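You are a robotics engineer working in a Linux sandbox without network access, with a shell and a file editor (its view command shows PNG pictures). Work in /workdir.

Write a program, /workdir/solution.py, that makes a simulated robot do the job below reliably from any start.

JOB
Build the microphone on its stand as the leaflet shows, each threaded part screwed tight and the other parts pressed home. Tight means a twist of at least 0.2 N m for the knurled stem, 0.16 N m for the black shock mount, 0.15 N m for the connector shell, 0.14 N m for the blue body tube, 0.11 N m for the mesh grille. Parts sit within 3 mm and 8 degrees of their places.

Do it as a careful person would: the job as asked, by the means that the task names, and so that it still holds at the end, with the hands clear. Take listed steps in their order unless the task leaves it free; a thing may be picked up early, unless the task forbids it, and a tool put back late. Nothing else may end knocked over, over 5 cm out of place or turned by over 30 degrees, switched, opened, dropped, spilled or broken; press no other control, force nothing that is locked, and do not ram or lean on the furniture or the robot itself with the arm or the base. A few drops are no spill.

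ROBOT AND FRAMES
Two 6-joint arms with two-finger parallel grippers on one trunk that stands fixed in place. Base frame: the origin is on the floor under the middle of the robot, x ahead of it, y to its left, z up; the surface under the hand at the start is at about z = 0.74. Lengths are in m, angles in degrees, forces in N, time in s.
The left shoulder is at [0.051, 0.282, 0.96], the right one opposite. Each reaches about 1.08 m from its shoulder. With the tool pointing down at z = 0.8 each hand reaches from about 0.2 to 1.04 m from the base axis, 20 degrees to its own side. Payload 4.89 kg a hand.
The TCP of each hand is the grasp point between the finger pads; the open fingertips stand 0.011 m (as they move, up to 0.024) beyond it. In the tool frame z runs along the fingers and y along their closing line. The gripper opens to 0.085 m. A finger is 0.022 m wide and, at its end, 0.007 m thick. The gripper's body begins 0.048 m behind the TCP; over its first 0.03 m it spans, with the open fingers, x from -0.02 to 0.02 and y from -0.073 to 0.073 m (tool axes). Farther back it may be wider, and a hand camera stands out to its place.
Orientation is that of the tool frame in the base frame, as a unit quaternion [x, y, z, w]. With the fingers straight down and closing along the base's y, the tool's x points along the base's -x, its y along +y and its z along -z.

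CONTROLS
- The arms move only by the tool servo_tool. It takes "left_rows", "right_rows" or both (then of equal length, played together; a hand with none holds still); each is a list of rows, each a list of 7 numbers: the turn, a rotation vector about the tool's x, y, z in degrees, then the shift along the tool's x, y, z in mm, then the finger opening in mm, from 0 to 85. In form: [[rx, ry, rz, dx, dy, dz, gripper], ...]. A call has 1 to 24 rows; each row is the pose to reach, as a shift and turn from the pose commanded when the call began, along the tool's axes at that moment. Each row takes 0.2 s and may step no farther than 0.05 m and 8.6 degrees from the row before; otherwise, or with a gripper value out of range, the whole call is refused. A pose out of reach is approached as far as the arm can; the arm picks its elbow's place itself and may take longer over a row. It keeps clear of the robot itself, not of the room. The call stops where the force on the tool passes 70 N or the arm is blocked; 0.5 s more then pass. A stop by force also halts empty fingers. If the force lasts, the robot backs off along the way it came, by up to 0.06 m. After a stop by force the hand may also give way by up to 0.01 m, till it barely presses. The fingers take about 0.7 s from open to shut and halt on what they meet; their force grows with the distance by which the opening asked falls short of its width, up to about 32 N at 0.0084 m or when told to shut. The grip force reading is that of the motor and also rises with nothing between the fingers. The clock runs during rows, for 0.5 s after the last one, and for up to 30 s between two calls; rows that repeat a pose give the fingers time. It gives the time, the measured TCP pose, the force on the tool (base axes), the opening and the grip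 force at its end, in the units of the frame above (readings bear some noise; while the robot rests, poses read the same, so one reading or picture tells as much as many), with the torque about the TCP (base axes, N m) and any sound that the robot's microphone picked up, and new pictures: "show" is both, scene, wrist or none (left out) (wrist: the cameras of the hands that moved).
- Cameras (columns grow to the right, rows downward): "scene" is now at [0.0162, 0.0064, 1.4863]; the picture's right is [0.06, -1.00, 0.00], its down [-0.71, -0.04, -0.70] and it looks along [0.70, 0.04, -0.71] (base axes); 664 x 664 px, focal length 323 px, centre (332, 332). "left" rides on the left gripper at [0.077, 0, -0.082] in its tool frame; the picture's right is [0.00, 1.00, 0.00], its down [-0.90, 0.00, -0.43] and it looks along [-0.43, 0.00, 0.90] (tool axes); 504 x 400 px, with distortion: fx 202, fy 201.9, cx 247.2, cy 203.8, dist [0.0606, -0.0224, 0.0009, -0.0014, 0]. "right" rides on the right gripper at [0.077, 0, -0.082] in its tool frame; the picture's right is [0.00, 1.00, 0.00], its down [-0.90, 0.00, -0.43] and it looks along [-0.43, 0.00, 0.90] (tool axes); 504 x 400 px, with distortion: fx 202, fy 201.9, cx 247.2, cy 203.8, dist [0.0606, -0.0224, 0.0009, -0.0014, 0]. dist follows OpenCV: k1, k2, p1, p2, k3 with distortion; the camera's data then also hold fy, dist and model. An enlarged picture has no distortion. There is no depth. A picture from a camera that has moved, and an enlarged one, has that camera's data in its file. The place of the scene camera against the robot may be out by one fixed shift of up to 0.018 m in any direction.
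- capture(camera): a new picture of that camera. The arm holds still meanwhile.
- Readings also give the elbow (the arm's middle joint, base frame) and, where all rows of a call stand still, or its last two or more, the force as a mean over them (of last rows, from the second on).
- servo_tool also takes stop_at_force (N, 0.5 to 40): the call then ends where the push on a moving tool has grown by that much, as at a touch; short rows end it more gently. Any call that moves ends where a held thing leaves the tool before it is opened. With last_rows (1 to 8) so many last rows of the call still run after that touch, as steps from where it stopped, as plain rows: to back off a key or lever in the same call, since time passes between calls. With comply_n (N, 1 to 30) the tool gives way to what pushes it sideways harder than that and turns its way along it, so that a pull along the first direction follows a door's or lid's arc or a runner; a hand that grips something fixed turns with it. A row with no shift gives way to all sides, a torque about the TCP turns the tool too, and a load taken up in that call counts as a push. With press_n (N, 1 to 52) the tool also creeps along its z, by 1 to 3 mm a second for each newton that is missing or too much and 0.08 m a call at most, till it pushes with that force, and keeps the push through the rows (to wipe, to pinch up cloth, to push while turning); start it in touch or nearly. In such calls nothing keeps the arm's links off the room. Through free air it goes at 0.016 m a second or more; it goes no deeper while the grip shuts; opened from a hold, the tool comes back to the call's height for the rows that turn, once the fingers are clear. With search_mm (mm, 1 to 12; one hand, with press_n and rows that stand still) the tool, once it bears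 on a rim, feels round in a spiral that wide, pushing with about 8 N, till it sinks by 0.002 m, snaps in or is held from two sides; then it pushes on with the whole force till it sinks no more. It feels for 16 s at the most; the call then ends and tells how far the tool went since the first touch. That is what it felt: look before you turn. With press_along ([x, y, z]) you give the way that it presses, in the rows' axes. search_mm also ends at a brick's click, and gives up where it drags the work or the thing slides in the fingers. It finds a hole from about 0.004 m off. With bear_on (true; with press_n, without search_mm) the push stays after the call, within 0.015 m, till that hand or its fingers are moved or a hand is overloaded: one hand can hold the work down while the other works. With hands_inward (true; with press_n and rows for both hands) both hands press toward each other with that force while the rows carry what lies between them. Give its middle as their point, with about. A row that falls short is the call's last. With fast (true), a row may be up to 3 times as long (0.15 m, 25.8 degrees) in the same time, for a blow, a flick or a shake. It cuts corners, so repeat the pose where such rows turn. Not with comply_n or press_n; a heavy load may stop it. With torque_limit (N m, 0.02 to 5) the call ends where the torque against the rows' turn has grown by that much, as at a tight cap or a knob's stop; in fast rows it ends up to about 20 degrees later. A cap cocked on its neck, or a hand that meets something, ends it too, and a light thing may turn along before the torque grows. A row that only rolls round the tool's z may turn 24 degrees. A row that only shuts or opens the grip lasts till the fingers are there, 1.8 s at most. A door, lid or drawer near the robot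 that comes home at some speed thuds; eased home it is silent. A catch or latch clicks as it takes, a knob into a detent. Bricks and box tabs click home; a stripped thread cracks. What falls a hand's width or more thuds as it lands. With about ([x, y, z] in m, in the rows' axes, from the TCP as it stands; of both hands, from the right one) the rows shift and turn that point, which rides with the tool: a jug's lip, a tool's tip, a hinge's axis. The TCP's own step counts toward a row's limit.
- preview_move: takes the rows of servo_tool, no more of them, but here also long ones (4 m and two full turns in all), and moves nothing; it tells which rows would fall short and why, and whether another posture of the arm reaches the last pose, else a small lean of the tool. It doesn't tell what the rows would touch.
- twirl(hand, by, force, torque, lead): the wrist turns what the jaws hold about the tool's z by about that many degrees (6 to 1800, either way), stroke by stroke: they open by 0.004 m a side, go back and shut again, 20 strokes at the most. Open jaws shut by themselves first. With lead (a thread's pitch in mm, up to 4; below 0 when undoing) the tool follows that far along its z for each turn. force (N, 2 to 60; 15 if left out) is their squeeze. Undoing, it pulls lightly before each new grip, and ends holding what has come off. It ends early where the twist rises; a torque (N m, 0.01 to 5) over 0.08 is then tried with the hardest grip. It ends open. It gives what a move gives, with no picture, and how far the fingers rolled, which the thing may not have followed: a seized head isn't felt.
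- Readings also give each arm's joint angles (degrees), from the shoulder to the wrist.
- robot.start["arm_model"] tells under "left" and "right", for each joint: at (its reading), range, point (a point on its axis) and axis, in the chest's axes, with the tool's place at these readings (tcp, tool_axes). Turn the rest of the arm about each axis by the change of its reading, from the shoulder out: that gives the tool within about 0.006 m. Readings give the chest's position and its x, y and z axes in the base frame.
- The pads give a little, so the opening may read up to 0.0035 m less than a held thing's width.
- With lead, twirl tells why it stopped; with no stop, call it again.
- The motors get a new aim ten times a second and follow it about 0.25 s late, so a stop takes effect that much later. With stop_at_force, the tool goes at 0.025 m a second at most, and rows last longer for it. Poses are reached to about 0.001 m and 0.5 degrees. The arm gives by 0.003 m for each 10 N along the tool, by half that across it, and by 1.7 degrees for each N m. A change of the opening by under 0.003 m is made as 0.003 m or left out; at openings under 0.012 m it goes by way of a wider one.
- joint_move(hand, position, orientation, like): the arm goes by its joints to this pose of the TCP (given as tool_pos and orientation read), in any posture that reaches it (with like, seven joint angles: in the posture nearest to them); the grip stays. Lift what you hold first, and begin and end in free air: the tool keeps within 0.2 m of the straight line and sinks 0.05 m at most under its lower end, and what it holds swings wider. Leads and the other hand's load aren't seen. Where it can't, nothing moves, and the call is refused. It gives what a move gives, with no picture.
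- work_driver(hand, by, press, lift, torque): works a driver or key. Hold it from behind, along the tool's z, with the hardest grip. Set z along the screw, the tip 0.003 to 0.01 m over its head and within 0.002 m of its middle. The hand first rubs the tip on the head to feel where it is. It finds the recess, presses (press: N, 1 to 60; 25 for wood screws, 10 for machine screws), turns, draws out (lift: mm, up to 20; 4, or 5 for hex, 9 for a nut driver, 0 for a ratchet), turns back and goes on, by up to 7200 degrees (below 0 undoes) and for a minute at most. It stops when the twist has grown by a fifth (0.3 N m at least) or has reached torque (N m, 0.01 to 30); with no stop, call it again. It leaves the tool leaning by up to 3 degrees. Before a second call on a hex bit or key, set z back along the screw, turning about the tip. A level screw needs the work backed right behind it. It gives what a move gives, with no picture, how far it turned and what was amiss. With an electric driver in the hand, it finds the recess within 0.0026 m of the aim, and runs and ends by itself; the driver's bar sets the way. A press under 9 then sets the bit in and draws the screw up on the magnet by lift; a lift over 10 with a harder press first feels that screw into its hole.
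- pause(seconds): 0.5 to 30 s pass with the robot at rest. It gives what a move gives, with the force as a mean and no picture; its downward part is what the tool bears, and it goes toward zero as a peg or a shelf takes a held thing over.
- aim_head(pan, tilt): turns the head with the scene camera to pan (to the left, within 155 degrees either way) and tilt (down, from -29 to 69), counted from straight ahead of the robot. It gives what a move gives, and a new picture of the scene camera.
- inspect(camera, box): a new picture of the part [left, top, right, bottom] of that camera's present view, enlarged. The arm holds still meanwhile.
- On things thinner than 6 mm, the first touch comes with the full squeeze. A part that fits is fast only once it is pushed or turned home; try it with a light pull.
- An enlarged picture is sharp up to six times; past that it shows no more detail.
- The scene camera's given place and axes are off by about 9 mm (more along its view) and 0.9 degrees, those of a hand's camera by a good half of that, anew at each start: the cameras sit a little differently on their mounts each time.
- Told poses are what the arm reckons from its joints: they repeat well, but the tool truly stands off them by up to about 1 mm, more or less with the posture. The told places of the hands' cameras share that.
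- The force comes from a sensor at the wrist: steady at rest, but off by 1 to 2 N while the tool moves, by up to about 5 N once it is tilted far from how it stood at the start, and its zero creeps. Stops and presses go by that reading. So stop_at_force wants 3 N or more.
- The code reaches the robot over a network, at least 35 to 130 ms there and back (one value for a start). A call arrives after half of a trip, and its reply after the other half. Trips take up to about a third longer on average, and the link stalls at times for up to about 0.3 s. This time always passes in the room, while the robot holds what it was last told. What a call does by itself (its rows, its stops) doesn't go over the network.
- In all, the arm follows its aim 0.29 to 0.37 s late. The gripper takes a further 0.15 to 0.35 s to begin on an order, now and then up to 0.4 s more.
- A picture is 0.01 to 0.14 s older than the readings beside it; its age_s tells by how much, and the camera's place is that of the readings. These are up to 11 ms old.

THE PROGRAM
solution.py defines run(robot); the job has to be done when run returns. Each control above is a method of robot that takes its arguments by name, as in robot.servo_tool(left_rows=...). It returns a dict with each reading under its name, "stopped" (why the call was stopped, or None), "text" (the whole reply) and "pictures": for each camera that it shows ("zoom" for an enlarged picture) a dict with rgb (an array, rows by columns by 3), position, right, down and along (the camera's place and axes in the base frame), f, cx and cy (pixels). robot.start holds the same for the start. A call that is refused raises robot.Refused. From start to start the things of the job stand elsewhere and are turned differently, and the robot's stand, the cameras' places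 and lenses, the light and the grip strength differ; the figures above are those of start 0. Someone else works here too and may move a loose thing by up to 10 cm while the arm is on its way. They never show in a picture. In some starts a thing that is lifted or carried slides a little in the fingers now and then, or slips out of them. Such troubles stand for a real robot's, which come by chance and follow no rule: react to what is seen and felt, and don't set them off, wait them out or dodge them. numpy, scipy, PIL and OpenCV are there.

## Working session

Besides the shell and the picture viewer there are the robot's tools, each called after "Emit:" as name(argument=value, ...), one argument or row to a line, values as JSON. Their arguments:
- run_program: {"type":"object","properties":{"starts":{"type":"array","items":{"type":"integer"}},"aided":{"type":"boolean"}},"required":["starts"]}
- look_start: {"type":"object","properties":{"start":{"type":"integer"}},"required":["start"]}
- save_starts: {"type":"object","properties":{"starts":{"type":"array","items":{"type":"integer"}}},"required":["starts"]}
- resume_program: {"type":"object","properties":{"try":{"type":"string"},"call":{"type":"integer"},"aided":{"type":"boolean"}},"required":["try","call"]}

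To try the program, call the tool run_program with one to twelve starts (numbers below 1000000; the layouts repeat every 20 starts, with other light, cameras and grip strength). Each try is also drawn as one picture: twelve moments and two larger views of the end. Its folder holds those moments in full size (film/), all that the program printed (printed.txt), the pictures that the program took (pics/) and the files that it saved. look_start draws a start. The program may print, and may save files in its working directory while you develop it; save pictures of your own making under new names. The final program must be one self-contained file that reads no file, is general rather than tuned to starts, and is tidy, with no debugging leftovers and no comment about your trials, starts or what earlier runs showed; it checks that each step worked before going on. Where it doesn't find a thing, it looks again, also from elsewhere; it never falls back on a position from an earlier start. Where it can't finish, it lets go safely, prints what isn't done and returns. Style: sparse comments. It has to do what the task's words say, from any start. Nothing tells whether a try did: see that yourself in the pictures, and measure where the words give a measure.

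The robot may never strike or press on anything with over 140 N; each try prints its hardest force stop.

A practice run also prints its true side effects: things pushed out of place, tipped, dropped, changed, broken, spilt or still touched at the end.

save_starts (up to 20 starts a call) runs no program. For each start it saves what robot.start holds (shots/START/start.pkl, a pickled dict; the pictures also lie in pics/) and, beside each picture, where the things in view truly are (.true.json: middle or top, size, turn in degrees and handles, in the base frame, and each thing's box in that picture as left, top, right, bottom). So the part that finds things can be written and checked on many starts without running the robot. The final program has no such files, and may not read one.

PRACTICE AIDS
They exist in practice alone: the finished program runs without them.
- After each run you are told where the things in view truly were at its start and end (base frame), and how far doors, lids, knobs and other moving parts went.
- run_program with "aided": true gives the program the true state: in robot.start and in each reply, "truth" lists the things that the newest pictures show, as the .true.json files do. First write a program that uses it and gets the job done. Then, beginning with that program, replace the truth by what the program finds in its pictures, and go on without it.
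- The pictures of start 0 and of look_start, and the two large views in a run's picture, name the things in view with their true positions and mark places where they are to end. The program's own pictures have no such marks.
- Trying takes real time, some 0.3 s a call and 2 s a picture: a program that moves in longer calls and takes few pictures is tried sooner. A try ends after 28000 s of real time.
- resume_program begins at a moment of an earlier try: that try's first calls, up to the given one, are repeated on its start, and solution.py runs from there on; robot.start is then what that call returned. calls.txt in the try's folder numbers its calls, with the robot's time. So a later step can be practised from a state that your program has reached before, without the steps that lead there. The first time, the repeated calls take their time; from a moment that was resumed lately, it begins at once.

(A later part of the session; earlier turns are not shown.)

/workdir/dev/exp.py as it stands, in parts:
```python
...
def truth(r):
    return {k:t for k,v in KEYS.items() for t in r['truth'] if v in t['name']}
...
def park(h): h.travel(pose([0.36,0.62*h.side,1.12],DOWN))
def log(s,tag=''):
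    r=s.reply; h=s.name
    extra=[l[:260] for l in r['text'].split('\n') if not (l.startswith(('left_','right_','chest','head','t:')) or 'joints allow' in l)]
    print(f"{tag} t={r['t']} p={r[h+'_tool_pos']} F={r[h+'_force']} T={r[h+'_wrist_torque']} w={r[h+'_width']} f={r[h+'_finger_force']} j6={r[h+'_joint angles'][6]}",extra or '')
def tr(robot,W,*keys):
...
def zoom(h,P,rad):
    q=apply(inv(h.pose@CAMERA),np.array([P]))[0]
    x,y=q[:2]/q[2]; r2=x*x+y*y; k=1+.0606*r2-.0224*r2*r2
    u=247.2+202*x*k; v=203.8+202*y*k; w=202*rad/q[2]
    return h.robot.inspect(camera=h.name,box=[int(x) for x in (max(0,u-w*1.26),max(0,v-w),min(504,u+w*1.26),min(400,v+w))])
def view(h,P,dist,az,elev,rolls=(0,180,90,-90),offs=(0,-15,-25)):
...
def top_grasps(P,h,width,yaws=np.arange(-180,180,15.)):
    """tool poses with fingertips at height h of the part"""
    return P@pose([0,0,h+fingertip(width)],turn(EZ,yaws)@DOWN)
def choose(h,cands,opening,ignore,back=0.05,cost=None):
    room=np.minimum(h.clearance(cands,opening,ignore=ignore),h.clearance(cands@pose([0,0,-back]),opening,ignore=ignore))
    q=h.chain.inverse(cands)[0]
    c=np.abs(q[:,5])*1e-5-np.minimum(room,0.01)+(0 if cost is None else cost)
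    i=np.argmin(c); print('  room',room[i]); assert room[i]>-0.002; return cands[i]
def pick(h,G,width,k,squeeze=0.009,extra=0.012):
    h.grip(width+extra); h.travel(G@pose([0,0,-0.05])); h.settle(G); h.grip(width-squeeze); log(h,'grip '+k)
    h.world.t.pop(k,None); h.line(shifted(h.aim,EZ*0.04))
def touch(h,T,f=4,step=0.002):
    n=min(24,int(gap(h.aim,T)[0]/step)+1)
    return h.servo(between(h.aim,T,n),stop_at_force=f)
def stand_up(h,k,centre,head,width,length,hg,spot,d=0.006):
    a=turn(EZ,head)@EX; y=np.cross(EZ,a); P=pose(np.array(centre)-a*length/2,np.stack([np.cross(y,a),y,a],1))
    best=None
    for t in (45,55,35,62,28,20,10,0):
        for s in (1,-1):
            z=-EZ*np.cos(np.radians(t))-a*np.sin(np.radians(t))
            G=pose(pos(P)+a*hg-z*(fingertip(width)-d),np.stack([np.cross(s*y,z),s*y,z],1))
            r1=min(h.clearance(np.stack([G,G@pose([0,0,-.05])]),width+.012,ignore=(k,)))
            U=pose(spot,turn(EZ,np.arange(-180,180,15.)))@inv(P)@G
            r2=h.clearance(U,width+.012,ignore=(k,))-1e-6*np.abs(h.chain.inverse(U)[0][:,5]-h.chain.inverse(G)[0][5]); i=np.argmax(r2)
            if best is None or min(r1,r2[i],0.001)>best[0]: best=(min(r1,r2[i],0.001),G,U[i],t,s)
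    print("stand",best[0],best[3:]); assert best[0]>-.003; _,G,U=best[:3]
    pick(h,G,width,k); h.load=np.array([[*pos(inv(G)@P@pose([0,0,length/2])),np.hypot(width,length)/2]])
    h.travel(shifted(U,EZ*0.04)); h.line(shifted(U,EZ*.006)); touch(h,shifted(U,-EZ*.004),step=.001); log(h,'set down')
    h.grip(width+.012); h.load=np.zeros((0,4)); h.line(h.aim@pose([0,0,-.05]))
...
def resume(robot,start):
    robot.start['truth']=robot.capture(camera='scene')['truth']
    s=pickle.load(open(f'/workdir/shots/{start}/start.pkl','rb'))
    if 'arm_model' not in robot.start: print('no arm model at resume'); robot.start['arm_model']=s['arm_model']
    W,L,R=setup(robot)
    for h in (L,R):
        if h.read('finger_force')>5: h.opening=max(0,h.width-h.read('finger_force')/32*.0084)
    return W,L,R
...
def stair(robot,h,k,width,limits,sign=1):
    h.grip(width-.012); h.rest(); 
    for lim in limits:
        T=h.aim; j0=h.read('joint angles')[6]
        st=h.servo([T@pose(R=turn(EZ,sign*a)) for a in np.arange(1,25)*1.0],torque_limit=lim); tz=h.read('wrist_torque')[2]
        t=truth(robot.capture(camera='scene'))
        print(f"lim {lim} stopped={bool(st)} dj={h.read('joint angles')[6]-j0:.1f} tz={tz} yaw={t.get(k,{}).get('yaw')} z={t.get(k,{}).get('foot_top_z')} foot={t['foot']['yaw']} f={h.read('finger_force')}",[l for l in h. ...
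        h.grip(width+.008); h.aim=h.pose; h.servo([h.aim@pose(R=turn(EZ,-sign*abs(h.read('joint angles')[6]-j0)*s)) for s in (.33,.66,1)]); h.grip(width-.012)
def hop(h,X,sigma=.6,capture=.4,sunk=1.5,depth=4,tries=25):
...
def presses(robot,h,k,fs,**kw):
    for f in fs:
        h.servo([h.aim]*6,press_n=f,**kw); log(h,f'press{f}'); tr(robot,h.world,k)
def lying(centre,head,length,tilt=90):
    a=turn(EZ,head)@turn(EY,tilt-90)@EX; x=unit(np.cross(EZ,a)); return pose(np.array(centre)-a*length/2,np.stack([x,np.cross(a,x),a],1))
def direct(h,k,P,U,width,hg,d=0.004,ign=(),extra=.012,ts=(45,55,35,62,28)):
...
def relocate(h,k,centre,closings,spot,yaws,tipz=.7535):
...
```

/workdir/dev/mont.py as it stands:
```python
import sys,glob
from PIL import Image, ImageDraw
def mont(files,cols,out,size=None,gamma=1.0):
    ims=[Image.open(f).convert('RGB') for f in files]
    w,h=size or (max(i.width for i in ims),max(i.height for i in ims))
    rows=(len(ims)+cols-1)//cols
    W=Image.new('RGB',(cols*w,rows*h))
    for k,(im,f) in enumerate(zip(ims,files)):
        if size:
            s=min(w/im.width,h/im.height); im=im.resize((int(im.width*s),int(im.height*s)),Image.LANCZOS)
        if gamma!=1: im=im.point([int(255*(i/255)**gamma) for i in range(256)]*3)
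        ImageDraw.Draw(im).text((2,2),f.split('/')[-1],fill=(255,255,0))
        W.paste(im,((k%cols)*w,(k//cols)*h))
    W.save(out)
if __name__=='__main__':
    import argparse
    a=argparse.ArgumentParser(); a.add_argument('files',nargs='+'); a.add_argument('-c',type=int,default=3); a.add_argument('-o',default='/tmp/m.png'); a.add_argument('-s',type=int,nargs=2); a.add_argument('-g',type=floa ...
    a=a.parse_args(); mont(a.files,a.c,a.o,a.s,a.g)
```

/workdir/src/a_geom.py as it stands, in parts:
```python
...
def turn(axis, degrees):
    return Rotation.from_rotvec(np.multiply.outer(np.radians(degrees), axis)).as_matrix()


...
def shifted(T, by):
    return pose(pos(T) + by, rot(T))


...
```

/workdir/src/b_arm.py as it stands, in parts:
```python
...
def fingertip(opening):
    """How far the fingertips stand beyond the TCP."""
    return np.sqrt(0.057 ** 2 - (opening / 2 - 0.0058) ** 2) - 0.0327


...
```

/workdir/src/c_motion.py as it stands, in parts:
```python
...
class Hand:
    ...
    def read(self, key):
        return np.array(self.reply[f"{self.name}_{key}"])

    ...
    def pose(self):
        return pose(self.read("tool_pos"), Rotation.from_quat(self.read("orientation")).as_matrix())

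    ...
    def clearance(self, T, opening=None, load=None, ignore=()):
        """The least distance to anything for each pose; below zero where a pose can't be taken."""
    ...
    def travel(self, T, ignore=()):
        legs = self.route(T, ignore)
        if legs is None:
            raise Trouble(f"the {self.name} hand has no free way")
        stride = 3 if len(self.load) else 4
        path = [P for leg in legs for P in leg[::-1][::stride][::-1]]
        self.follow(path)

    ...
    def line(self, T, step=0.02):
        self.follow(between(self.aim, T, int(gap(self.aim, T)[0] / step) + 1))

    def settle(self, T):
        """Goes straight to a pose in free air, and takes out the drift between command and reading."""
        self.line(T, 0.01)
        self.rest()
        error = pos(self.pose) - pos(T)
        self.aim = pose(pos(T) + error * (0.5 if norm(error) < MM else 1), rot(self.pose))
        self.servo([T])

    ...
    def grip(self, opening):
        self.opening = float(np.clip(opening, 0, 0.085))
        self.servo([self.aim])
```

View /tmp/m1.png

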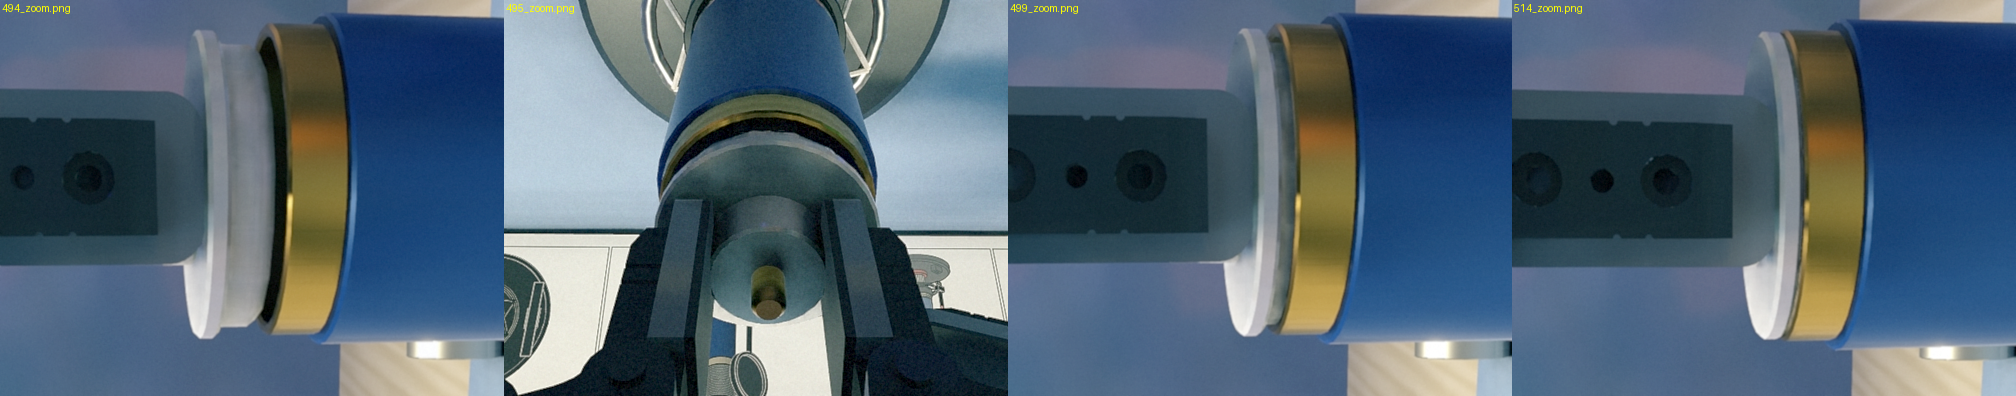

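```bash
cd /workdir; cat > solution.py <<'E'
import sys; sys.path.insert(0,'/workdir/dev')
from exp import *
def run(robot):
    W,L,R=resume(robot,18); k='capsule'; park(R); park(L); tr(robot,W,k)
    t=W.t[k]; P=lying(t['centre'],t['yaw']-90,.042,95)
    U=pose([.5838,-.0016,.954],turn(EZ,np.array([-90.,90])))
    G,X=direct(R,k,P,U,.032,.026,d=-0.001,ts=(20,10,0))
    pick(R,G,.032,k); print(truth(robot.capture(camera='right')).get(k)); W.t.pop(k,None)
    Q=[.5838,-.0016,.964]
    R.travel(shifted(X,EZ*.05)); R.settle(shifted(X,EZ*.011)); tr(robot,W,k); zoom(R,Q,.03)
    W.t.pop(k,None)
    print(view(L,Q,.14,90,10)); zoom(L,Q,.03)
    print('CALL',robot._n, pos(X))
E
```

```text
(no output)
```

Emit:
resume_program(
  try="025_start18",
  call=465,
  aided=true,
)

```text
start 18: the program crashed; ended at 1054 s after 5 calls; force stops 0; side effects: none; picture: runs/026_start18/film.png
truly, at the start (base frame, m): heavy round stand foot middle [0.584, -0.002, 0.772], turned -90.0 degrees; red rubber damper middle [0.401, -0.035, 0.757], turned 9.0 degrees; knurled stem middle [0.562, 0.279, 0.765], turned -149.0 degrees; black shock mount middle [0.478, 0.254, 0.767], turned -167.0 degrees; connector shell middle [0.496, 0.352, 0.774], turned 5.0 degrees; copper output transformer middle [0.61, 0.348, 0.764], turned 25.0 degrees; green circuit board middle [0.425, -0.35, 0.757], turned -72.0 degrees; blue body tube middle [0.578, -0.161, 0.776], turned 96.0 degrees; cream capsule deck middle [0.719, -0.333, 0.766], turned -37.0 degrees; gold microphone capsule middle [0.58, -0.308, 0.758], turned 107.0 degrees; mesh grille middle [0.632, -0.365, 0.777], turned -175.0 degrees; pop screen middle [0.467, -0.301, 0.878], turned -90.0 degrees;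 microphone work board middle [0.659, -0.002, 0.754], turned -90.0 degrees; microphone leaflet middle [0.82, -0.003, 0.885], turned -90.0 degrees
truly, at the end (base frame, m): heavy round stand foot middle [0.584, -0.002, 0.772], turned -90.0 degrees; red rubber damper middle [0.585, -0.002, 0.777], turned 1.0 degrees; knurled stem middle [0.584, -0.002, 0.801], turned 7.0 degrees; black shock mount middle [0.584, -0.002, 0.826], turned -174.0 degrees; connector shell middle [0.584, -0.002, 0.847], turned -4.0 degrees; blue body tube middle [0.584, -0.002, 0.897], turned -16.0 degrees; cream capsule deck middle [0.584, -0.002, 0.949], turned -38.0 degrees; gold microphone capsule middle [0.581, -0.308, 0.758], turned 108.0 degrees; mesh grille middle [0.632, -0.362, 0.777], turned 99.0 degrees; pop screen middle [0.467, -0.301, 0.878], turned -90.0 degrees; folded teal t-shirt middle [0.611, 0.761, 0.769], turned -89.0 degrees
   truth capsule ([0.581, -0.308, 0.758], 108.0, 95, [0.749, 0.767])
direct -0.01429584157900778 (0, 1)
Traceback (most recent call last):
  File "solution.py", line 7, in run
    G,X=direct(R,k,P,U,.032,.026,d=-0.001,ts=(20,10,0))
        ~~~~~~^^^^^^^^^^^^^^^^^^^^^^^^^^^^^^^^^^^^^^^^^
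  File "/workdir/dev/exp.py", line 148, in direct
    print('direct',best[0],best[3:]); assert best[0]>-.002; return best[1:3]
                                             ^^^^^^^^^^^^^
AssertionError
```

```bash
cd /workdir; python dev/mont.py $(ls runs/026_start18/pics/*zoom.png) -c 4 -g 0.7 -o /tmp/m1.png; tail -1 runs/026_start18/calls.txt
```

```text
470 1054.4 s capturels: cannot access 'runs/026_start18/pics/*zoom.png': No such file or directory
usage: mont.py [-h] [-c C] [-o O] [-s S S] [-g G] files [files ...]
mont.py: error: the following arguments are required: files
```

View /tmp/m1.png

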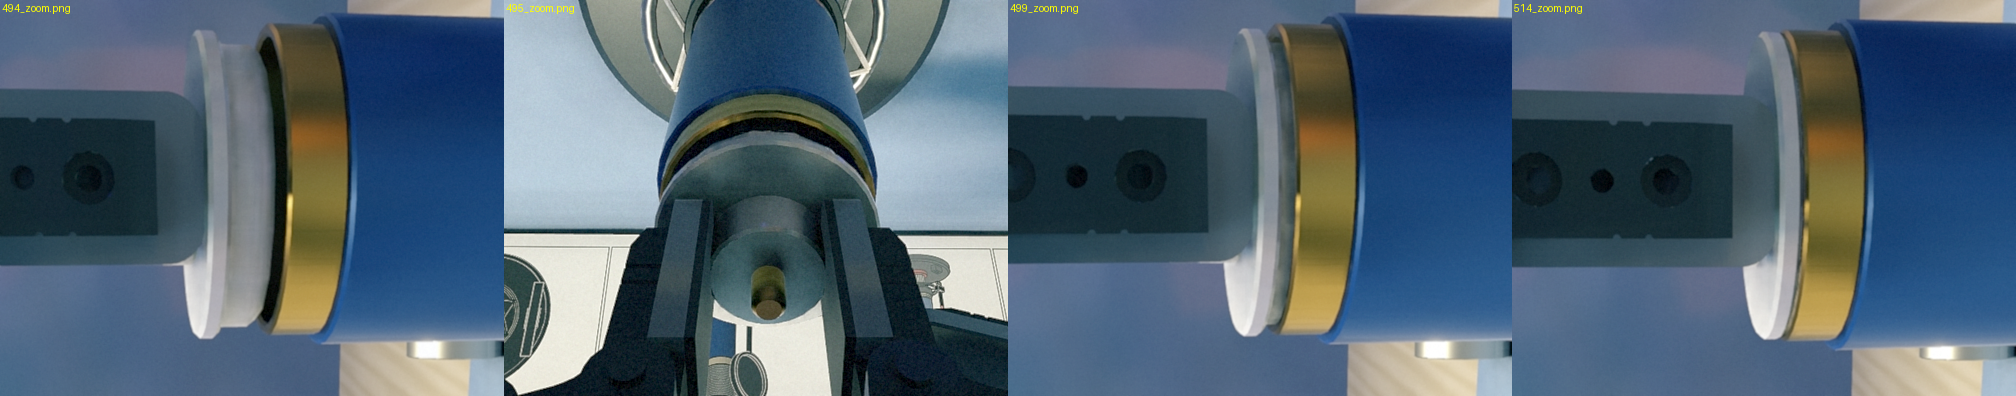

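```bash
cd /workdir; rm /tmp/m1.png
cat > solution.py <<'E'
import sys; sys.path.insert(0,'/workdir/dev')
from exp import *
def run(robot):
    W,L,R=resume(robot,18); park(R); park(L); tr(robot,W,'capsule','grille'); cap=W.t.pop('capsule')
    stand_up(R,'grille',W.t['grille']['centre'],-171,.051,.072,.045,[.44,-.13,.752]); R.travel(shifted(R.aim,EZ*.1)); tr(robot,W,'grille','capsule')
    k='capsule'
    t=W.t[k]; P=lying(t['centre'],t['yaw']-90,.042,95)
    U=pose([.62,-.2,.752],turn(EZ,np.arange(-180,180,15.)))
    G,X=direct(R,k,P,U,.032,.026,d=-0.0035,ts=(45,35),ign=('capsule',))
    pick(R,G,.032,k); print(truth(robot.capture(camera='right')).get(k)); W.t.pop(k,None)
    R.travel(shifted(X,EZ*.04)); R.line(shifted(X,EZ*.004)); R.touch(-EZ*.008); log(R,'set'); tr(robot,W,k); zoom(R,[.62,-.2,.77],.04)
    R.grip(.044); R.line(R.aim@pose([0,0,-.05])); tr(robot,W,k)
    t=W.t[k]; c=np.array(t['centre']); c[2]=.752
    G=choose(R,top_grasps(pose(c),.018,.010,np.array([0.,180])+t['yaw']),.024,(k,)); pick(R,G,.010,k); tr(robot,W,k); W.t.pop(k,None)
    F=np.array([.5838,-.0016,.752]); Q=[.5838,-.0016,.964]
    X=choose(R,pose(F,turn(EZ,np.array([-90.,90])-t['yaw']))@pose(EZ*.211-c)@G,.02,(k,'deck'))
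    R.travel(shifted(X,EZ*.04)); R.settle(shifted(X,EZ*.002)); tr(robot,W,k); W.t.pop(k,None); zoom(R,Q,.03)
    print(view(L,Q,.14,90,10)); zoom(L,Q,.03)
    print('CALL',robot._n, pos(X))
    print(hop(R,X,sunk=1.3,depth=3,tries=14)); log(R); tr(robot,W,k); zoom(L,Q,.03)
E
```

```text
(no output)
```

Emit:
resume_program(
  try="025_start18",
  call=465,
  aided=true,
)

```text
start 18: the program crashed; ended at 1055 s after 5 calls; force stops 0; side effects: none; picture: runs/027_start18/film.png
truly, at the start (base frame, m): heavy round stand foot middle [0.584, -0.002, 0.772], turned -90.0 degrees; red rubber damper middle [0.401, -0.035, 0.757], turned 9.0 degrees; knurled stem middle [0.562, 0.279, 0.765], turned -149.0 degrees; black shock mount middle [0.478, 0.254, 0.767], turned -167.0 degrees; connector shell middle [0.496, 0.352, 0.774], turned 5.0 degrees; copper output transformer middle [0.61, 0.348, 0.764], turned 25.0 degrees; green circuit board middle [0.425, -0.35, 0.757], turned -72.0 degrees; blue body tube middle [0.578, -0.161, 0.776], turned 96.0 degrees; cream capsule deck middle [0.719, -0.333, 0.766], turned -37.0 degrees; gold microphone capsule middle [0.58, -0.308, 0.758], turned 107.0 degrees; mesh grille middle [0.632, -0.365, 0.777], turned -175.0 degrees; pop screen middle [0.467, -0.301, 0.878], turned -90.0 degrees; microphone work board middle [0.659, -0.002, 0.754], turned -90.0 degrees; microphone leaflet middle [0.82, -0.003, 0.885], turned -90.0 degrees
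truly, at the end (base frame, m): heavy round stand foot middle [0.584, -0.002, 0.772], turned -90.0 degrees; red rubber damper middle [0.585, -0.002, 0.777], turned 1.0 degrees; knurled stem middle [0.584, -0.002, 0.801], turned 7.0 degrees; black shock mount middle [0.584, -0.002, 0.826], turned -174.0 degrees; connector shell middle [0.584, -0.002, 0.847], turned -4.0 degrees; blue body tube middle [0.584, -0.002, 0.897], turned -16.0 degrees; cream capsule deck middle [0.584, -0.002, 0.949], turned -38.0 degrees; gold microphone capsule middle [0.581, -0.308, 0.758], turned 108.0 degrees; mesh grille middle [0.632, -0.362, 0.777], turned 99.0 degrees; pop screen middle [0.467, -0.301, 0.878], turned -90.0 degrees; folded teal t-shirt middle [0.611, 0.761, 0.769], turned -89.0 degrees
   truth capsule ([0.581, -0.308, 0.758], 108.0, 95, [0.749, 0.767])
   truth grille ([0.632, -0.362, 0.777], 99.0, 90, [0.748, 0.806])
stand -0.004469779202893179 (55, 1)
Traceback (most recent call last):
  File "solution.py", line 5, in run
    stand_up(R,'grille',W.t['grille']['centre'],-171,.051,.072,.045,[.44,-.13,.752]); R.travel(shifted(R.aim,EZ*.1)); tr(robot,W,'grille','capsule')
    ~~~~~~~~^^^^^^^^^^^^^^^^^^^^^^^^^^^^^^^^^^^^^^^^^^^^^^^^^^^^^^^^^^^^^^^^^^^^^^^^
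  File "/workdir/dev/exp.py", line 79, in stand_up
    print("stand",best[0],best[3:]); assert best[0]>-.003; _,G,U=best[:3]
                                            ^^^^^^^^^^^^^
AssertionError
```

```bash
cd /workdir; python dev/mont.py $(ls runs/027_start18/pics/*zoom.png) -c 4 -g 0.7 -o /tmp/m1.png; tail -1 runs/027_start18/calls.txt
```

```text
470 1054.5 s capturels: cannot access 'runs/027_start18/pics/*zoom.png': No such file or directory
usage: mont.py [-h] [-c C] [-o O] [-s S S] [-g G] files [files ...]
mont.py: error: the following arguments are required: files
```

View /tmp/m1.png

```text
The path /tmp/m1.png does not exist. Please provide a valid path.
```

```bash
cd /workdir; ls runs | tail -3; python - <<'E'
import re
s=open('dev/exp.py').read()
s=s.replace("U=pose(spot,turn(EZ,np.arange(-180,180,15.)))@inv(P)@G","U=np.concatenate([pose(sp,turn(EZ,np.arange(-180,180,15.)))@inv(P)@G for sp in np.reshape(spot,(-1,3))])")
s=s.replace("            if best is None or min(r1,r2[i],0.001)>best[0]","            print(t,s,round(r1,4),round(r2[i],4),end='; ')\n            if best is None or min(r1,r2[i],0.001)>best[0]")
open('dev/exp.py','w').write(s)
E
sed -i 's/\[.44,-.13,.752\]); R.travel/[[.44,-.13,.752],[.7,-.17,.752],[.5,-.15,.752]]); R.travel/; s/-171,.051,.072,.045/-171,.051,.072,.036/' solution.py; sed -i 's/assert best\[0\]>-.003;/assert best[0]>-.005;/' dev/exp.py
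```

```text
025_start18
026_start18
027_start18
```

Emit:
resume_program(
  try="025_start18",
  call=465,
  aided=true,
)

```text
start 18: the program crashed; ended at 1054 s after 5 calls; force stops 0; side effects: none; picture: runs/028_start18/film.png
truly, at the start (base frame, m): heavy round stand foot middle [0.584, -0.002, 0.772], turned -90.0 degrees; red rubber damper middle [0.401, -0.035, 0.757], turned 9.0 degrees; knurled stem middle [0.562, 0.279, 0.765], turned -149.0 degrees; black shock mount middle [0.478, 0.254, 0.767], turned -167.0 degrees; connector shell middle [0.496, 0.352, 0.774], turned 5.0 degrees; copper output transformer middle [0.61, 0.348, 0.764], turned 25.0 degrees; green circuit board middle [0.425, -0.35, 0.757], turned -72.0 degrees; blue body tube middle [0.578, -0.161, 0.776], turned 96.0 degrees; cream capsule deck middle [0.719, -0.333, 0.766], turned -37.0 degrees; gold microphone capsule middle [0.58, -0.308, 0.758], turned 107.0 degrees; mesh grille middle [0.632, -0.365, 0.777], turned -175.0 degrees; pop screen middle [0.467, -0.301, 0.878], turned -90.0 degrees; microphone work board middle [0.659, -0.002, 0.754], turned -90.0 degrees; microphone leaflet middle [0.82, -0.003, 0.885], turned -90.0 degrees
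truly, at the end (base frame, m): heavy round stand foot middle [0.584, -0.002, 0.772], turned -90.0 degrees; red rubber damper middle [0.585, -0.002, 0.777], turned 1.0 degrees; knurled stem middle [0.584, -0.002, 0.801], turned 7.0 degrees; black shock mount middle [0.584, -0.002, 0.826], turned -174.0 degrees; connector shell middle [0.584, -0.002, 0.847], turned -4.0 degrees; blue body tube middle [0.584, -0.002, 0.897], turned -16.0 degrees; cream capsule deck middle [0.584, -0.002, 0.949], turned -38.0 degrees; gold microphone capsule middle [0.581, -0.308, 0.758], turned 108.0 degrees; mesh grille middle [0.632, -0.362, 0.777], turned 99.0 degrees; pop screen middle [0.467, -0.301, 0.878], turned -90.0 degrees
   truth capsule ([0.581, -0.308, 0.758], 108.0, 95, [0.749, 0.767])
   truth grille ([0.632, -0.362, 0.777], 99.0, 90, [0.748, 0.806])
45 1 -0.0233 0.0272; 45 -1 -0.0233 0.0272; 55 1 -0.0066 0.0282; 55 -1 -0.0066 0.0282; 35 1 -0.0352 0.0062; 35 -1 -0.0352 0.0263; 62 1 -0.0256 0.029; 62 -1 -0.022 0.029; 28 1 -0.0396 -0.0043; 28 -1 -0.0396 0.0258; 20 1 -0.0493 -0.0025; 20 -1 -0.0493 0.0098; 10 1 -0.0415 -0.0024; 10 -1 -0.0415 -0.011; 0 1 -0.0129 -0.0343; 0 -1 -0.0129 -0.0266; stand -0.0066470802890805135 (55, 1)
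Traceback (most recent call last):
  File "solution.py", line 5, in run
    stand_up(R,'grille',W.t['grille']['centre'],-171,.051,.072,.036,[[.44,-.13,.752],[.7,-.17,.752],[.5,-.15,.752]]); R.travel(shifted(R.aim,EZ*.1)); tr(robot,W,'grille','capsule')
    ~~~~~~~~^^^^^^^^^^^^^^^^^^^^^^^^^^^^^^^^^^^^^^^^^^^^^^^^^^^^^^^^^^^^^^^^^^^^^^^^^^^^^^^^^^^^^^^^^^^^^^^^^^^^^^^^
  File "/workdir/dev/exp.py", line 80, in stand_up
    print("stand",best[0],best[3:]); assert best[0]>-.005; _,G,U=best[:3]
                                            ^^^^^^^^^^^^^
AssertionError
```

```bash
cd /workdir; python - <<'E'
s=open('solution.py').read()
s=s.replace("    stand_up(R,'grille',W.t['grille']['centre'],-171,","    relocate(R,'grille',W.t['grille']['centre'],[(turn(EZ,-81)@EX,.051)],(.66,-.2),[81.],.768); R.travel(shifted(R.aim,EZ*.1)); tr(robot,W,'grille')\n    stand_up(R,'grille',W.t['grille']['centre'],-90,")
s=s.replace("[[.44,-.13,.752],[.7,-.17,.752],[.5,-.15,.752]]","[[.44,-.13,.752]]")
open('solution.py','w').write(s)
E
sed -i '/print(t,s,round/d' dev/exp.py
```

```text
(no output)
```

Emit:
resume_program(
  try="025_start18",
  call=465,
  aided=true,
)

```text
start 18: the program crashed; ended at 1121 s after 43 calls; force stops 0; side effects: none; picture: runs/029_start18/film.png
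truly, at the start (base frame, m): heavy round stand foot middle [0.584, -0.002, 0.772], turned -90.0 degrees; red rubber damper middle [0.401, -0.035, 0.757], turned 9.0 degrees; knurled stem middle [0.562, 0.279, 0.765], turned -149.0 degrees; black shock mount middle [0.478, 0.254, 0.767], turned -167.0 degrees; connector shell middle [0.496, 0.352, 0.774], turned 5.0 degrees; copper output transformer middle [0.61, 0.348, 0.764], turned 25.0 degrees; green circuit board middle [0.425, -0.35, 0.757], turned -72.0 degrees; blue body tube middle [0.578, -0.161, 0.776], turned 96.0 degrees; cream capsule deck middle [0.719, -0.333, 0.766], turned -37.0 degrees; gold microphone capsule middle [0.58, -0.308, 0.758], turned 107.0 degrees; mesh grille middle [0.632, -0.365, 0.777], turned -175.0 degrees; pop screen middle [0.467, -0.301, 0.878], turned -90.0 degrees; microphone work board middle [0.659, -0.002, 0.754], turned -90.0 degrees; microphone leaflet middle [0.82, -0.003, 0.885], turned -90.0 degrees
truly, at the end (base frame, m): heavy round stand foot middle [0.584, -0.002, 0.772], turned -90.0 degrees; red rubber damper middle [0.585, -0.002, 0.777], turned 1.0 degrees; knurled stem middle [0.584, -0.002, 0.801], turned 7.0 degrees; black shock mount middle [0.584, -0.002, 0.826], turned -174.0 degrees; connector shell middle [0.584, -0.002, 0.847], turned -4.0 degrees; blue body tube middle [0.584, -0.002, 0.897], turned -16.0 degrees; cream capsule deck middle [0.584, -0.002, 0.949], turned -38.0 degrees; gold microphone capsule middle [0.575, -0.309, 0.758], turned 114.0 degrees; mesh grille middle [0.439, -0.131, 0.788], turned 165.0 degrees; pop screen middle [0.467, -0.301, 0.878], turned -90.0 degrees; microphone work board middle [0.659, -0.002, 0.754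], turned -90.0 degrees; microphone leaflet middle [0.82, -0.003, 0.885], turned -90.0 degrees; folded teal t-shirt middle [0.611, 0.761, 0.769], turned -89.0 degrees
   truth capsule ([0.581, -0.308, 0.758], 108.0, 95, [0.749, 0.767])
   truth grille ([0.632, -0.362, 0.777], 99.0, 90, [0.748, 0.806])
relocate -0.00051 (0.051, -10, 81.0)
grip grille t=1069.9 p=[0.6364, -0.361, 0.7905] F=[0.2, -0.2, 1.8] T=[0.0, -0.03, 0.0] w=0.0488 f=21.9 j6=164.6 
set down t=1078.6 p=[0.661, -0.1964, 0.7909] F=[0.9, 0.3, 1.4] T=[0.0, 0.09, -0.02] w=0.0488 f=22.6 j6=102.2 ["stopped in row 7 (right hand): the force on the tool changed by as much as was asked; the commanded pose now lies on the row's line, as far along as the tool got"]
   truth grille ([0.66, -0.201, 0.777], -178.0, 90, [0.747, 0.808])
stand 0.001 (55, 1)
grip grille t=1091.7 p=[0.6602, -0.2132, 0.7853] F=[1.5, -2.1, 1.2] T=[0.0, 0.16, 0.16] w=0.0485 f=22.7 j6=69.7 
set down t=1104.5 p=[0.433, -0.1259, 0.8014] F=[2.3, -0.5, 0.2] T=[0.08, 0.2, -0.08] w=0.0485 f=22.8 j6=63.4 ["stopped in row 9 (right hand): the force on the tool changed by as much as was asked; the commanded pose now lies on the row's line, as far along as the tool got"]
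   truth grille ([0.439, -0.131, 0.788], 165.0, 0, [0.752, 0.824])
   truth capsule ([0.581, -0.308, 0.758], 108.0, 95, [0.749, 0.767])
direct -0.001 (35, 1)
grip capsule t=1119.4 p=[0.603, -0.3003, 0.7795] F=[0.8, 0.4, 4.0] T=[-0.04, 0.06, -0.05] w=0.029 f=19.4 j6=-11.5 
Traceback (most recent call last):
  File "solution.py", line 11, in run
    pick(R,G,.032,k); print(truth(robot.capture(camera='right')).get(k)); W.t.pop(k,None)
    ~~~~^^^^^^^^^^^^
  File "/workdir/dev/exp.py", line 64, in pick
    h.world.t.pop(k,None); h.line(shifted(h.aim,EZ*0.04))
                           ~~~~~~^^^^^^^^^^^^^^^^^^^^^^^^
  File "/workdir/src/c_motion.py", line 166, in line
    self.follow(between(self.aim, T, int(gap(self.aim, T)[0] / step) + 1))
    ~~~~~~~~~~~^^^^^^^^^^^^^^^^^^^^^^^^^^^^^^^^^^^^^^^^^^^^^^^^^^^^^^^^^^^
  File "/workdir/src/c_motion.py", line 152, in follow
    raise Trouble(f"the {self.name} hand {self.reply_stop}")
a_geom.Trouble: the right hand stopped in row 3 (right hand): the held thing left the tool; the commanded pose is now the measured one
```

```bash
cd /workdir; tail -12 runs/029_start18/calls.txt | tr '\n' ';'; python - <<'E'
s=open('dev/exp.py').read()
s=s.replace("G=pose(pos(P)+a*hg-z*(fingertip(width)-d),np.stack([np.cross(s*y,z),s*y,z],1))\n            r1=min(h.clearance(np.stack([G,G@pose([0,0,-.05])]),width+extra","x=np.cross(s*y,z); c=pos(P)+a*hg; c[2]=.753; G=pose(c+x*np.sign(x[2])*.011-z*fingertip(width),np.stack([x,s*y,z],1))\n            r1=min(h.clearance(np.stack([G,G@pose([0,0,-.05])]),width+extra")
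open('dev/exp.py','w').write(s)
s=open('solution.py').read()
a=s.index("    W,L,R=resume"); b=s.index("    k='capsule'")
s=s[:a]+"    W,L,R=resume(robot,18); tr(robot,W,'capsule','grille')\n"+s[b:]
open('solution.py','w').write(s)
E
```

```text
497 1105.7 s servo_tool;498 1106.9 s servo_tool;499 1108.2 s servo_tool;500 1108.2 s capture;501 1109.7 s servo_tool;502 1113.6 s servo_tool;503 1115.4 s servo_tool;504 1116.5 s pause;505 1117.3 s servo_tool;506 1119.4 s servo_tool;507 1120.4 s servo_tool;508 1121.5 s pause;
```

Emit:
resume_program(
  try="029_start18",
  call=500,
  aided=true,
)

```text
start 18: the program crashed; ended at 1138 s after 20 calls; force stops 0; side effects: none; picture: runs/030_start18/film.png
truly, at the start (base frame, m): heavy round stand foot middle [0.584, -0.002, 0.772], turned -90.0 degrees; red rubber damper middle [0.401, -0.035, 0.757], turned 9.0 degrees; knurled stem middle [0.562, 0.279, 0.765], turned -149.0 degrees; black shock mount middle [0.478, 0.254, 0.767], turned -167.0 degrees; connector shell middle [0.496, 0.352, 0.774], turned 5.0 degrees; copper output transformer middle [0.61, 0.348, 0.764], turned 25.0 degrees; green circuit board middle [0.425, -0.35, 0.757], turned -72.0 degrees; blue body tube middle [0.578, -0.161, 0.776], turned 96.0 degrees; cream capsule deck middle [0.719, -0.333, 0.766], turned -37.0 degrees; gold microphone capsule middle [0.58, -0.308, 0.758], turned 107.0 degrees; mesh grille middle [0.632, -0.365, 0.777], turned -175.0 degrees; pop screen middle [0.467, -0.301, 0.878], turned -90.0 degrees; microphone work board middle [0.659, -0.002, 0.754], turned -90.0 degrees; microphone leaflet middle [0.82, -0.003, 0.885], turned -90.0 degrees
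truly, at the end (base frame, m): heavy round stand foot middle [0.584, -0.002, 0.772], turned -90.0 degrees; red rubber damper middle [0.585, -0.002, 0.777], turned 1.0 degrees; knurled stem middle [0.584, -0.002, 0.801], turned 7.0 degrees; black shock mount middle [0.584, -0.002, 0.826], turned -174.0 degrees; connector shell middle [0.584, -0.002, 0.847], turned -4.0 degrees; blue body tube middle [0.584, -0.002, 0.897], turned -16.0 degrees; cream capsule deck middle [0.584, -0.002, 0.949], turned -38.0 degrees; gold microphone capsule middle [0.622, -0.2, 0.773], turned -165.0 degrees; mesh grille middle [0.439, -0.131, 0.788], turned 165.0 degrees; pop screen middle [0.467, -0.301, 0.878], turned -90.0 degrees; microphone work board middle [0.659, -0.002, 0.754], turned -90.0 degrees; microphone leaflet middle [0.82, -0.003, 0.885], turned -90.0 degrees; folded teal t-shirt middle [0.611, 0.761, 0.769], turned -89.0 degrees
   truth capsule ([0.581, -0.308, 0.758], 108.0, 95, [0.749, 0.767])
   truth grille ([0.439, -0.131, 0.788], 165.0, 0, [0.752, 0.824])
direct -0.001 (35, -1)
grip capsule t=1123.1 p=[0.5916, -0.3047, 0.7786] F=[0.1, 1.2, 1.2] T=[-0.15, -0.07, 0.08] w=0.032 f=37.6 j6=168.0 
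{'name': 'gold microphone capsule', 'centre': [0.581, -0.308, 0.798], 'size': [0.032, 0.014, 0.042], 'yaw': 108.0, 'tilt': 95, 'foot_top_z': [0.788, 0.807]}
set t=1135.5 p=[0.6247, -0.2206, 0.7829] F=[1.2, -1.5, 0.7] T=[0.05, 0.13, 0.08] w=0.0317 f=36.0 j6=48.8 ["stopped in row 16 (right hand): the force on the tool changed by as much as was asked; the commanded pose now lies on the row's line, as far along as the tool got"]
   truth capsule ([0.62, -0.202, 0.774], -166.0, 7, [0.751, 0.797])
   truth capsule ([0.622, -0.2, 0.773], -165.0, 0, [0.752, 0.794])
  room -0.003575032924116467
Traceback (most recent call last):
  File "solution.py", line 13, in run
    G=choose(R,top_grasps(pose(c),.018,.010,np.array([0.,180])+t['yaw']),.024,(k,)); pick(R,G,.010,k); tr(robot,W,k); W.t.pop(k,None)
  File "/workdir/dev/exp.py", line 61, in choose
    i=np.argmin(c); print('  room',room[i]); assert room[i]>-0.002; return cands[i]
                                                    ^^^^^^^^^^^^^^
AssertionError
```

```bash
cd /workdir; python dev/mont.py $(ls runs/030_start18/pics/*zoom.png) -c 4 -g 0.7 -o /tmp/m1.png; tail -1 runs/030_start18/calls.txt
```

```text
520 1138.1 s capture
```

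```bash
cd /workdir; sed -i 's/assert room\[i\]>-0.002/assert room[i]>-0.005/' dev/exp.py; cat > solution.py <<'E'
import sys; sys.path.insert(0,'/workdir/dev')
from exp import *
def run(robot):
    W,L,R=resume(robot,18); k='capsule'; tr(robot,W,'capsule','grille')
    t=W.t[k]; c=np.array(t['centre']); c[2]=.752
    G=choose(R,top_grasps(pose(c),.018,.010,np.array([0.,180])+t['yaw']),.024,(k,)); pick(R,G,.010,k); tr(robot,W,k); W.t.pop(k,None)
    F=np.array([.5838,-.0016,.752]); Q=[.5838,-.0016,.964]
    X=choose(R,pose(F,turn(EZ,np.array([-90.,90])-t['yaw']))@pose(EZ*.211-c)@G,.02,(k,'deck'))
    R.travel(shifted(X,EZ*.04)); R.settle(shifted(X,EZ*.002)); tr(robot,W,k); W.t.pop(k,None); zoom(R,Q,.03)
    print(view(L,Q,.14,90,10)); zoom(L,Q,.03)
    print('CALL',robot._n, pos(X))
    ok=hop(R,X,sunk=1.0,depth=3,tries=14); log(R); tr(robot,W,k); zoom(L,Q,.03)
    if ok:
        presses(robot,R,k,[4,8,12,16,20,25]); zoom(L,Q,.03)
        R.grip(.03); R.line(R.aim@pose([0,0,-.04])); tr(robot,W,k)
E
```

```text
(no output)
```

Emit:
resume_program(
  try="030_start18",
  call=520,
  aided=true,
)

```text
start 18: the program crashed; ended at 1139 s after 2 calls; force stops 0; side effects: none; picture: runs/031_start18/film.png
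truly, at the start (base frame, m): heavy round stand foot middle [0.584, -0.002, 0.772], turned -90.0 degrees; red rubber damper middle [0.401, -0.035, 0.757], turned 9.0 degrees; knurled stem middle [0.562, 0.279, 0.765], turned -149.0 degrees; black shock mount middle [0.478, 0.254, 0.767], turned -167.0 degrees; connector shell middle [0.496, 0.352, 0.774], turned 5.0 degrees; copper output transformer middle [0.61, 0.348, 0.764], turned 25.0 degrees; green circuit board middle [0.425, -0.35, 0.757], turned -72.0 degrees; blue body tube middle [0.578, -0.161, 0.776], turned 96.0 degrees; cream capsule deck middle [0.719, -0.333, 0.766], turned -37.0 degrees; gold microphone capsule middle [0.58, -0.308, 0.758], turned 107.0 degrees; mesh grille middle [0.632, -0.365, 0.777], turned -175.0 degrees; pop screen middle [0.467, -0.301, 0.878], turned -90.0 degrees; microphone work board middle [0.659, -0.002, 0.754], turned -90.0 degrees; microphone leaflet middle [0.82, -0.003, 0.885], turned -90.0 degrees
truly, at the end (base frame, m): heavy round stand foot middle [0.584, -0.002, 0.772], turned -90.0 degrees; red rubber damper middle [0.585, -0.002, 0.777], turned 1.0 degrees; knurled stem middle [0.584, -0.002, 0.801], turned 7.0 degrees; black shock mount middle [0.584, -0.002, 0.826], turned -174.0 degrees; connector shell middle [0.584, -0.002, 0.847], turned -4.0 degrees; blue body tube middle [0.584, -0.002, 0.897], turned -16.0 degrees; cream capsule deck middle [0.584, -0.002, 0.949], turned -38.0 degrees; gold microphone capsule middle [0.619, -0.2, 0.773], turned -167.0 degrees; mesh grille middle [0.439, -0.131, 0.788], turned 165.0 degrees; pop screen middle [0.467, -0.301, 0.878], turned -90.0 degrees; microphone work board middle [0.659, -0.002, 0.754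], turned -90.0 degrees; microphone leaflet middle [0.82, -0.003, 0.885], turned -90.0 degrees; folded teal t-shirt middle [0.611, 0.761, 0.769], turned -89.0 degrees
   truth capsule ([0.619, -0.2, 0.773], -167.0, 0, [0.752, 0.794])
   truth grille ([0.439, -0.131, 0.788], 165.0, 0, [0.752, 0.824])
  room -0.006055352607947273
Traceback (most recent call last):
  File "solution.py", line 6, in run
    G=choose(R,top_grasps(pose(c),.018,.010,np.array([0.,180])+t['yaw']),.024,(k,)); pick(R,G,.010,k); tr(robot,W,k); W.t.pop(k,None)
  File "/workdir/dev/exp.py", line 61, in choose
    i=np.argmin(c); print('  room',room[i]); assert room[i]>-0.005; return cands[i]
                                                    ^^^^^^^^^^^^^^
AssertionError
```

```bash
cd /workdir; python dev/mont.py $(ls runs/031_start18/pics/*zoom.png) -c 4 -g 0.7 -o /tmp/m1.png; tail -1 runs/031_start18/calls.txt
```

```text
522 1138.9 s capturels: cannot access 'runs/031_start18/pics/*zoom.png': No such file or directory
usage: mont.py [-h] [-c C] [-o O] [-s S S] [-g G] files [files ...]
mont.py: error: the following arguments are required: files
```

```bash
cd /workdir; sed -i "s/k='capsule'; tr(robot,W,'capsule','grille')/k='capsule'; park(R); L,R=R,L; tr(robot,W,'capsule','grille')/; s/view(L,Q,.14,90,10)/view(L,Q,.14,-90,10)/" solution.py
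```

```text
(no output)
```

Emit:
resume_program(
  try="030_start18",
  call=520,
  aided=true,
)

```text
start 18: the program crashed; ended at 1169 s after 20 calls; force stops 0; side effects: studio mic capsule is still touched; studio mic capsule does not stay where it was left; picture: runs/032_start18/film.png
truly, at the start (base frame, m): heavy round stand foot middle [0.584, -0.002, 0.772], turned -90.0 degrees; red rubber damper middle [0.401, -0.035, 0.757], turned 9.0 degrees; knurled stem middle [0.562, 0.279, 0.765], turned -149.0 degrees; black shock mount middle [0.478, 0.254, 0.767], turned -167.0 degrees; connector shell middle [0.496, 0.352, 0.774], turned 5.0 degrees; copper output transformer middle [0.61, 0.348, 0.764], turned 25.0 degrees; green circuit board middle [0.425, -0.35, 0.757], turned -72.0 degrees; blue body tube middle [0.578, -0.161, 0.776], turned 96.0 degrees; cream capsule deck middle [0.719, -0.333, 0.766], turned -37.0 degrees; gold microphone capsule middle [0.58, -0.308, 0.758], turned 107.0 degrees; mesh grille middle [0.632, -0.365, 0.777], turned -175.0 degrees; pop screen middle [0.467, -0.301, 0.878], turned -90.0 degrees; microphone work board middle [0.659, -0.002, 0.754], turned -90.0 degrees; microphone leaflet middle [0.82, -0.003, 0.885], turned -90.0 degrees
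truly, at the end (base frame, m): heavy round stand foot middle [0.584, -0.002, 0.772], turned -90.0 degrees; red rubber damper middle [0.585, -0.002, 0.777], turned 1.0 degrees; knurled stem middle [0.584, -0.002, 0.801], turned 7.0 degrees; black shock mount middle [0.584, -0.002, 0.826], turned -174.0 degrees; connector shell middle [0.584, -0.002, 0.847], turned -4.0 degrees; blue body tube middle [0.584, -0.002, 0.897], turned -16.0 degrees; cream capsule deck middle [0.584, -0.002, 0.949], turned -38.0 degrees; gold microphone capsule middle [0.584, -0.001, 0.984], turned 90.0 degrees; mesh grille middle [0.439, -0.131, 0.788], turned 165.0 degrees; pop screen middle [0.467, -0.301, 0.878], turned -90.0 degrees; microphone work board middle [0.659, -0.002, 0.754], turned -90.0 degrees; microphone leaflet middle [0.82, -0.003, 0.885], turned -90.0 degrees
   truth capsule ([0.619, -0.2, 0.773], -167.0, 0, [0.752, 0.794])
   truth grille ([0.439, -0.131, 0.788], 165.0, 0, [0.752, 0.824])
  room 0.010581086159376547
grip capsule t=1159.1 p=[0.619, -0.1997, 0.794] F=[-0.9, 0.0, 0.4] T=[0.03, -0.12, 0.01] w=0.0089 f=37.3 j6=51.4 
   truth capsule ([0.618, -0.2, 0.813], -167.0, 0, [0.792, 0.834])
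  room 0.03764933313324694
   truth capsule ([0.584, -0.001, 0.984], 90.0, 0, [0.962, 1.005])
False
Traceback (most recent call last):
  File "solution.py", line 10, in run
    print(view(L,Q,.14,-90,10)); zoom(L,Q,.03)
                                 ~~~~^^^^^^^^^
  File "/workdir/dev/exp.py", line 42, in zoom
    return h.robot.inspect(camera=h.name,box=[int(x) for x in (max(0,u-w*1.26),max(0,v-w),min(504,u+w*1.26),min(400,v+w))])
           ~~~~~~~~~~~~~~~^^^^^^^^^^^^^^^^^^^^^^^^^^^^^^^^^^^^^^^^^^^^^^^^^^^^^^^^^^^^^^^^^^^^^^^^^^^^^^^^^^^^^^^^^^^^^^^^^
Refused: 566 is not a number from 0 to 504
```

```bash
cd /workdir; python dev/mont.py $(ls runs/032_start18/pics/*zoom.png) -c 4 -g 0.7 -o /tmp/m1.png; tail -1 runs/032_start18/calls.txt
```

```text
539 1169.3 s inspect
```

```bash
cd /workdir; cat > solution.py <<'E'
import sys; sys.path.insert(0,'/workdir/dev')
from exp import *
def run(robot):
    W,L,R=resume(robot,18); k='capsule'; L.opening=0; W.t.pop(k,None); Q=[.5838,-.0016,.964]
    X=shifted(L.aim,-EZ*.0005); L.line(shifted(L.aim,EZ*.002))
    ok=hop(L,X,sunk=1.3,depth=3,tries=14); log(L); tr(robot,W,k); zoom(L,Q,.03)
    assert ok
    presses(robot,L,k,[4,8,12,16,20,25])
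    L.grip(.03); L.line(L.aim@pose([0,0,-.06])); tr(robot,W,k,'grille'); print('CALL',robot._n)
    k='grille'; F=np.array([.5838,-.0016,.752]); c=np.array(W.t[k]['centre']); c[2]=.752
    G=choose(L,top_grasps(pose(c),.045,.050),.062,(k,)); pick(L,G,.049,k); tr(robot,W,k); W.t.pop(k,None)
    X=shifted(G,F-c); L.travel(shifted(X,EZ*.28)); L.settle(shifted(X,EZ*.26)); L.settle(shifted(X,EZ*.194)); tr(robot,W,k)
    X=shifted(X,EZ*.1905)
    ok=hop(L,X,sunk=3.5,depth=7,tries=14); log(L); tr(robot,W,k)
    assert ok
    L.touch(-EZ*.006); log(L,'touch'); tr(robot,W,k)
    for i in range(3):
        L.reply=robot.twirl(hand='left',by=720,force=10,torque=.08,lead=1.5); log(L,'twirl'); tr(robot,W,k,'tube','shell'); L.aim=L.pose; L.opening=L.width
        if 'stopped:' in L.reply['text']: break
    stair(robot,L,k,.049,[.05,.1,.15,.2,.25,.3,.4,.5,.6,.7,.8,1.0]); tr(robot,W,'stem','mount','shell','tube','grille')
    L.grip(.07); L.line(L.aim@pose([0,0,-.06]))
E
```

```text
(no output)
```

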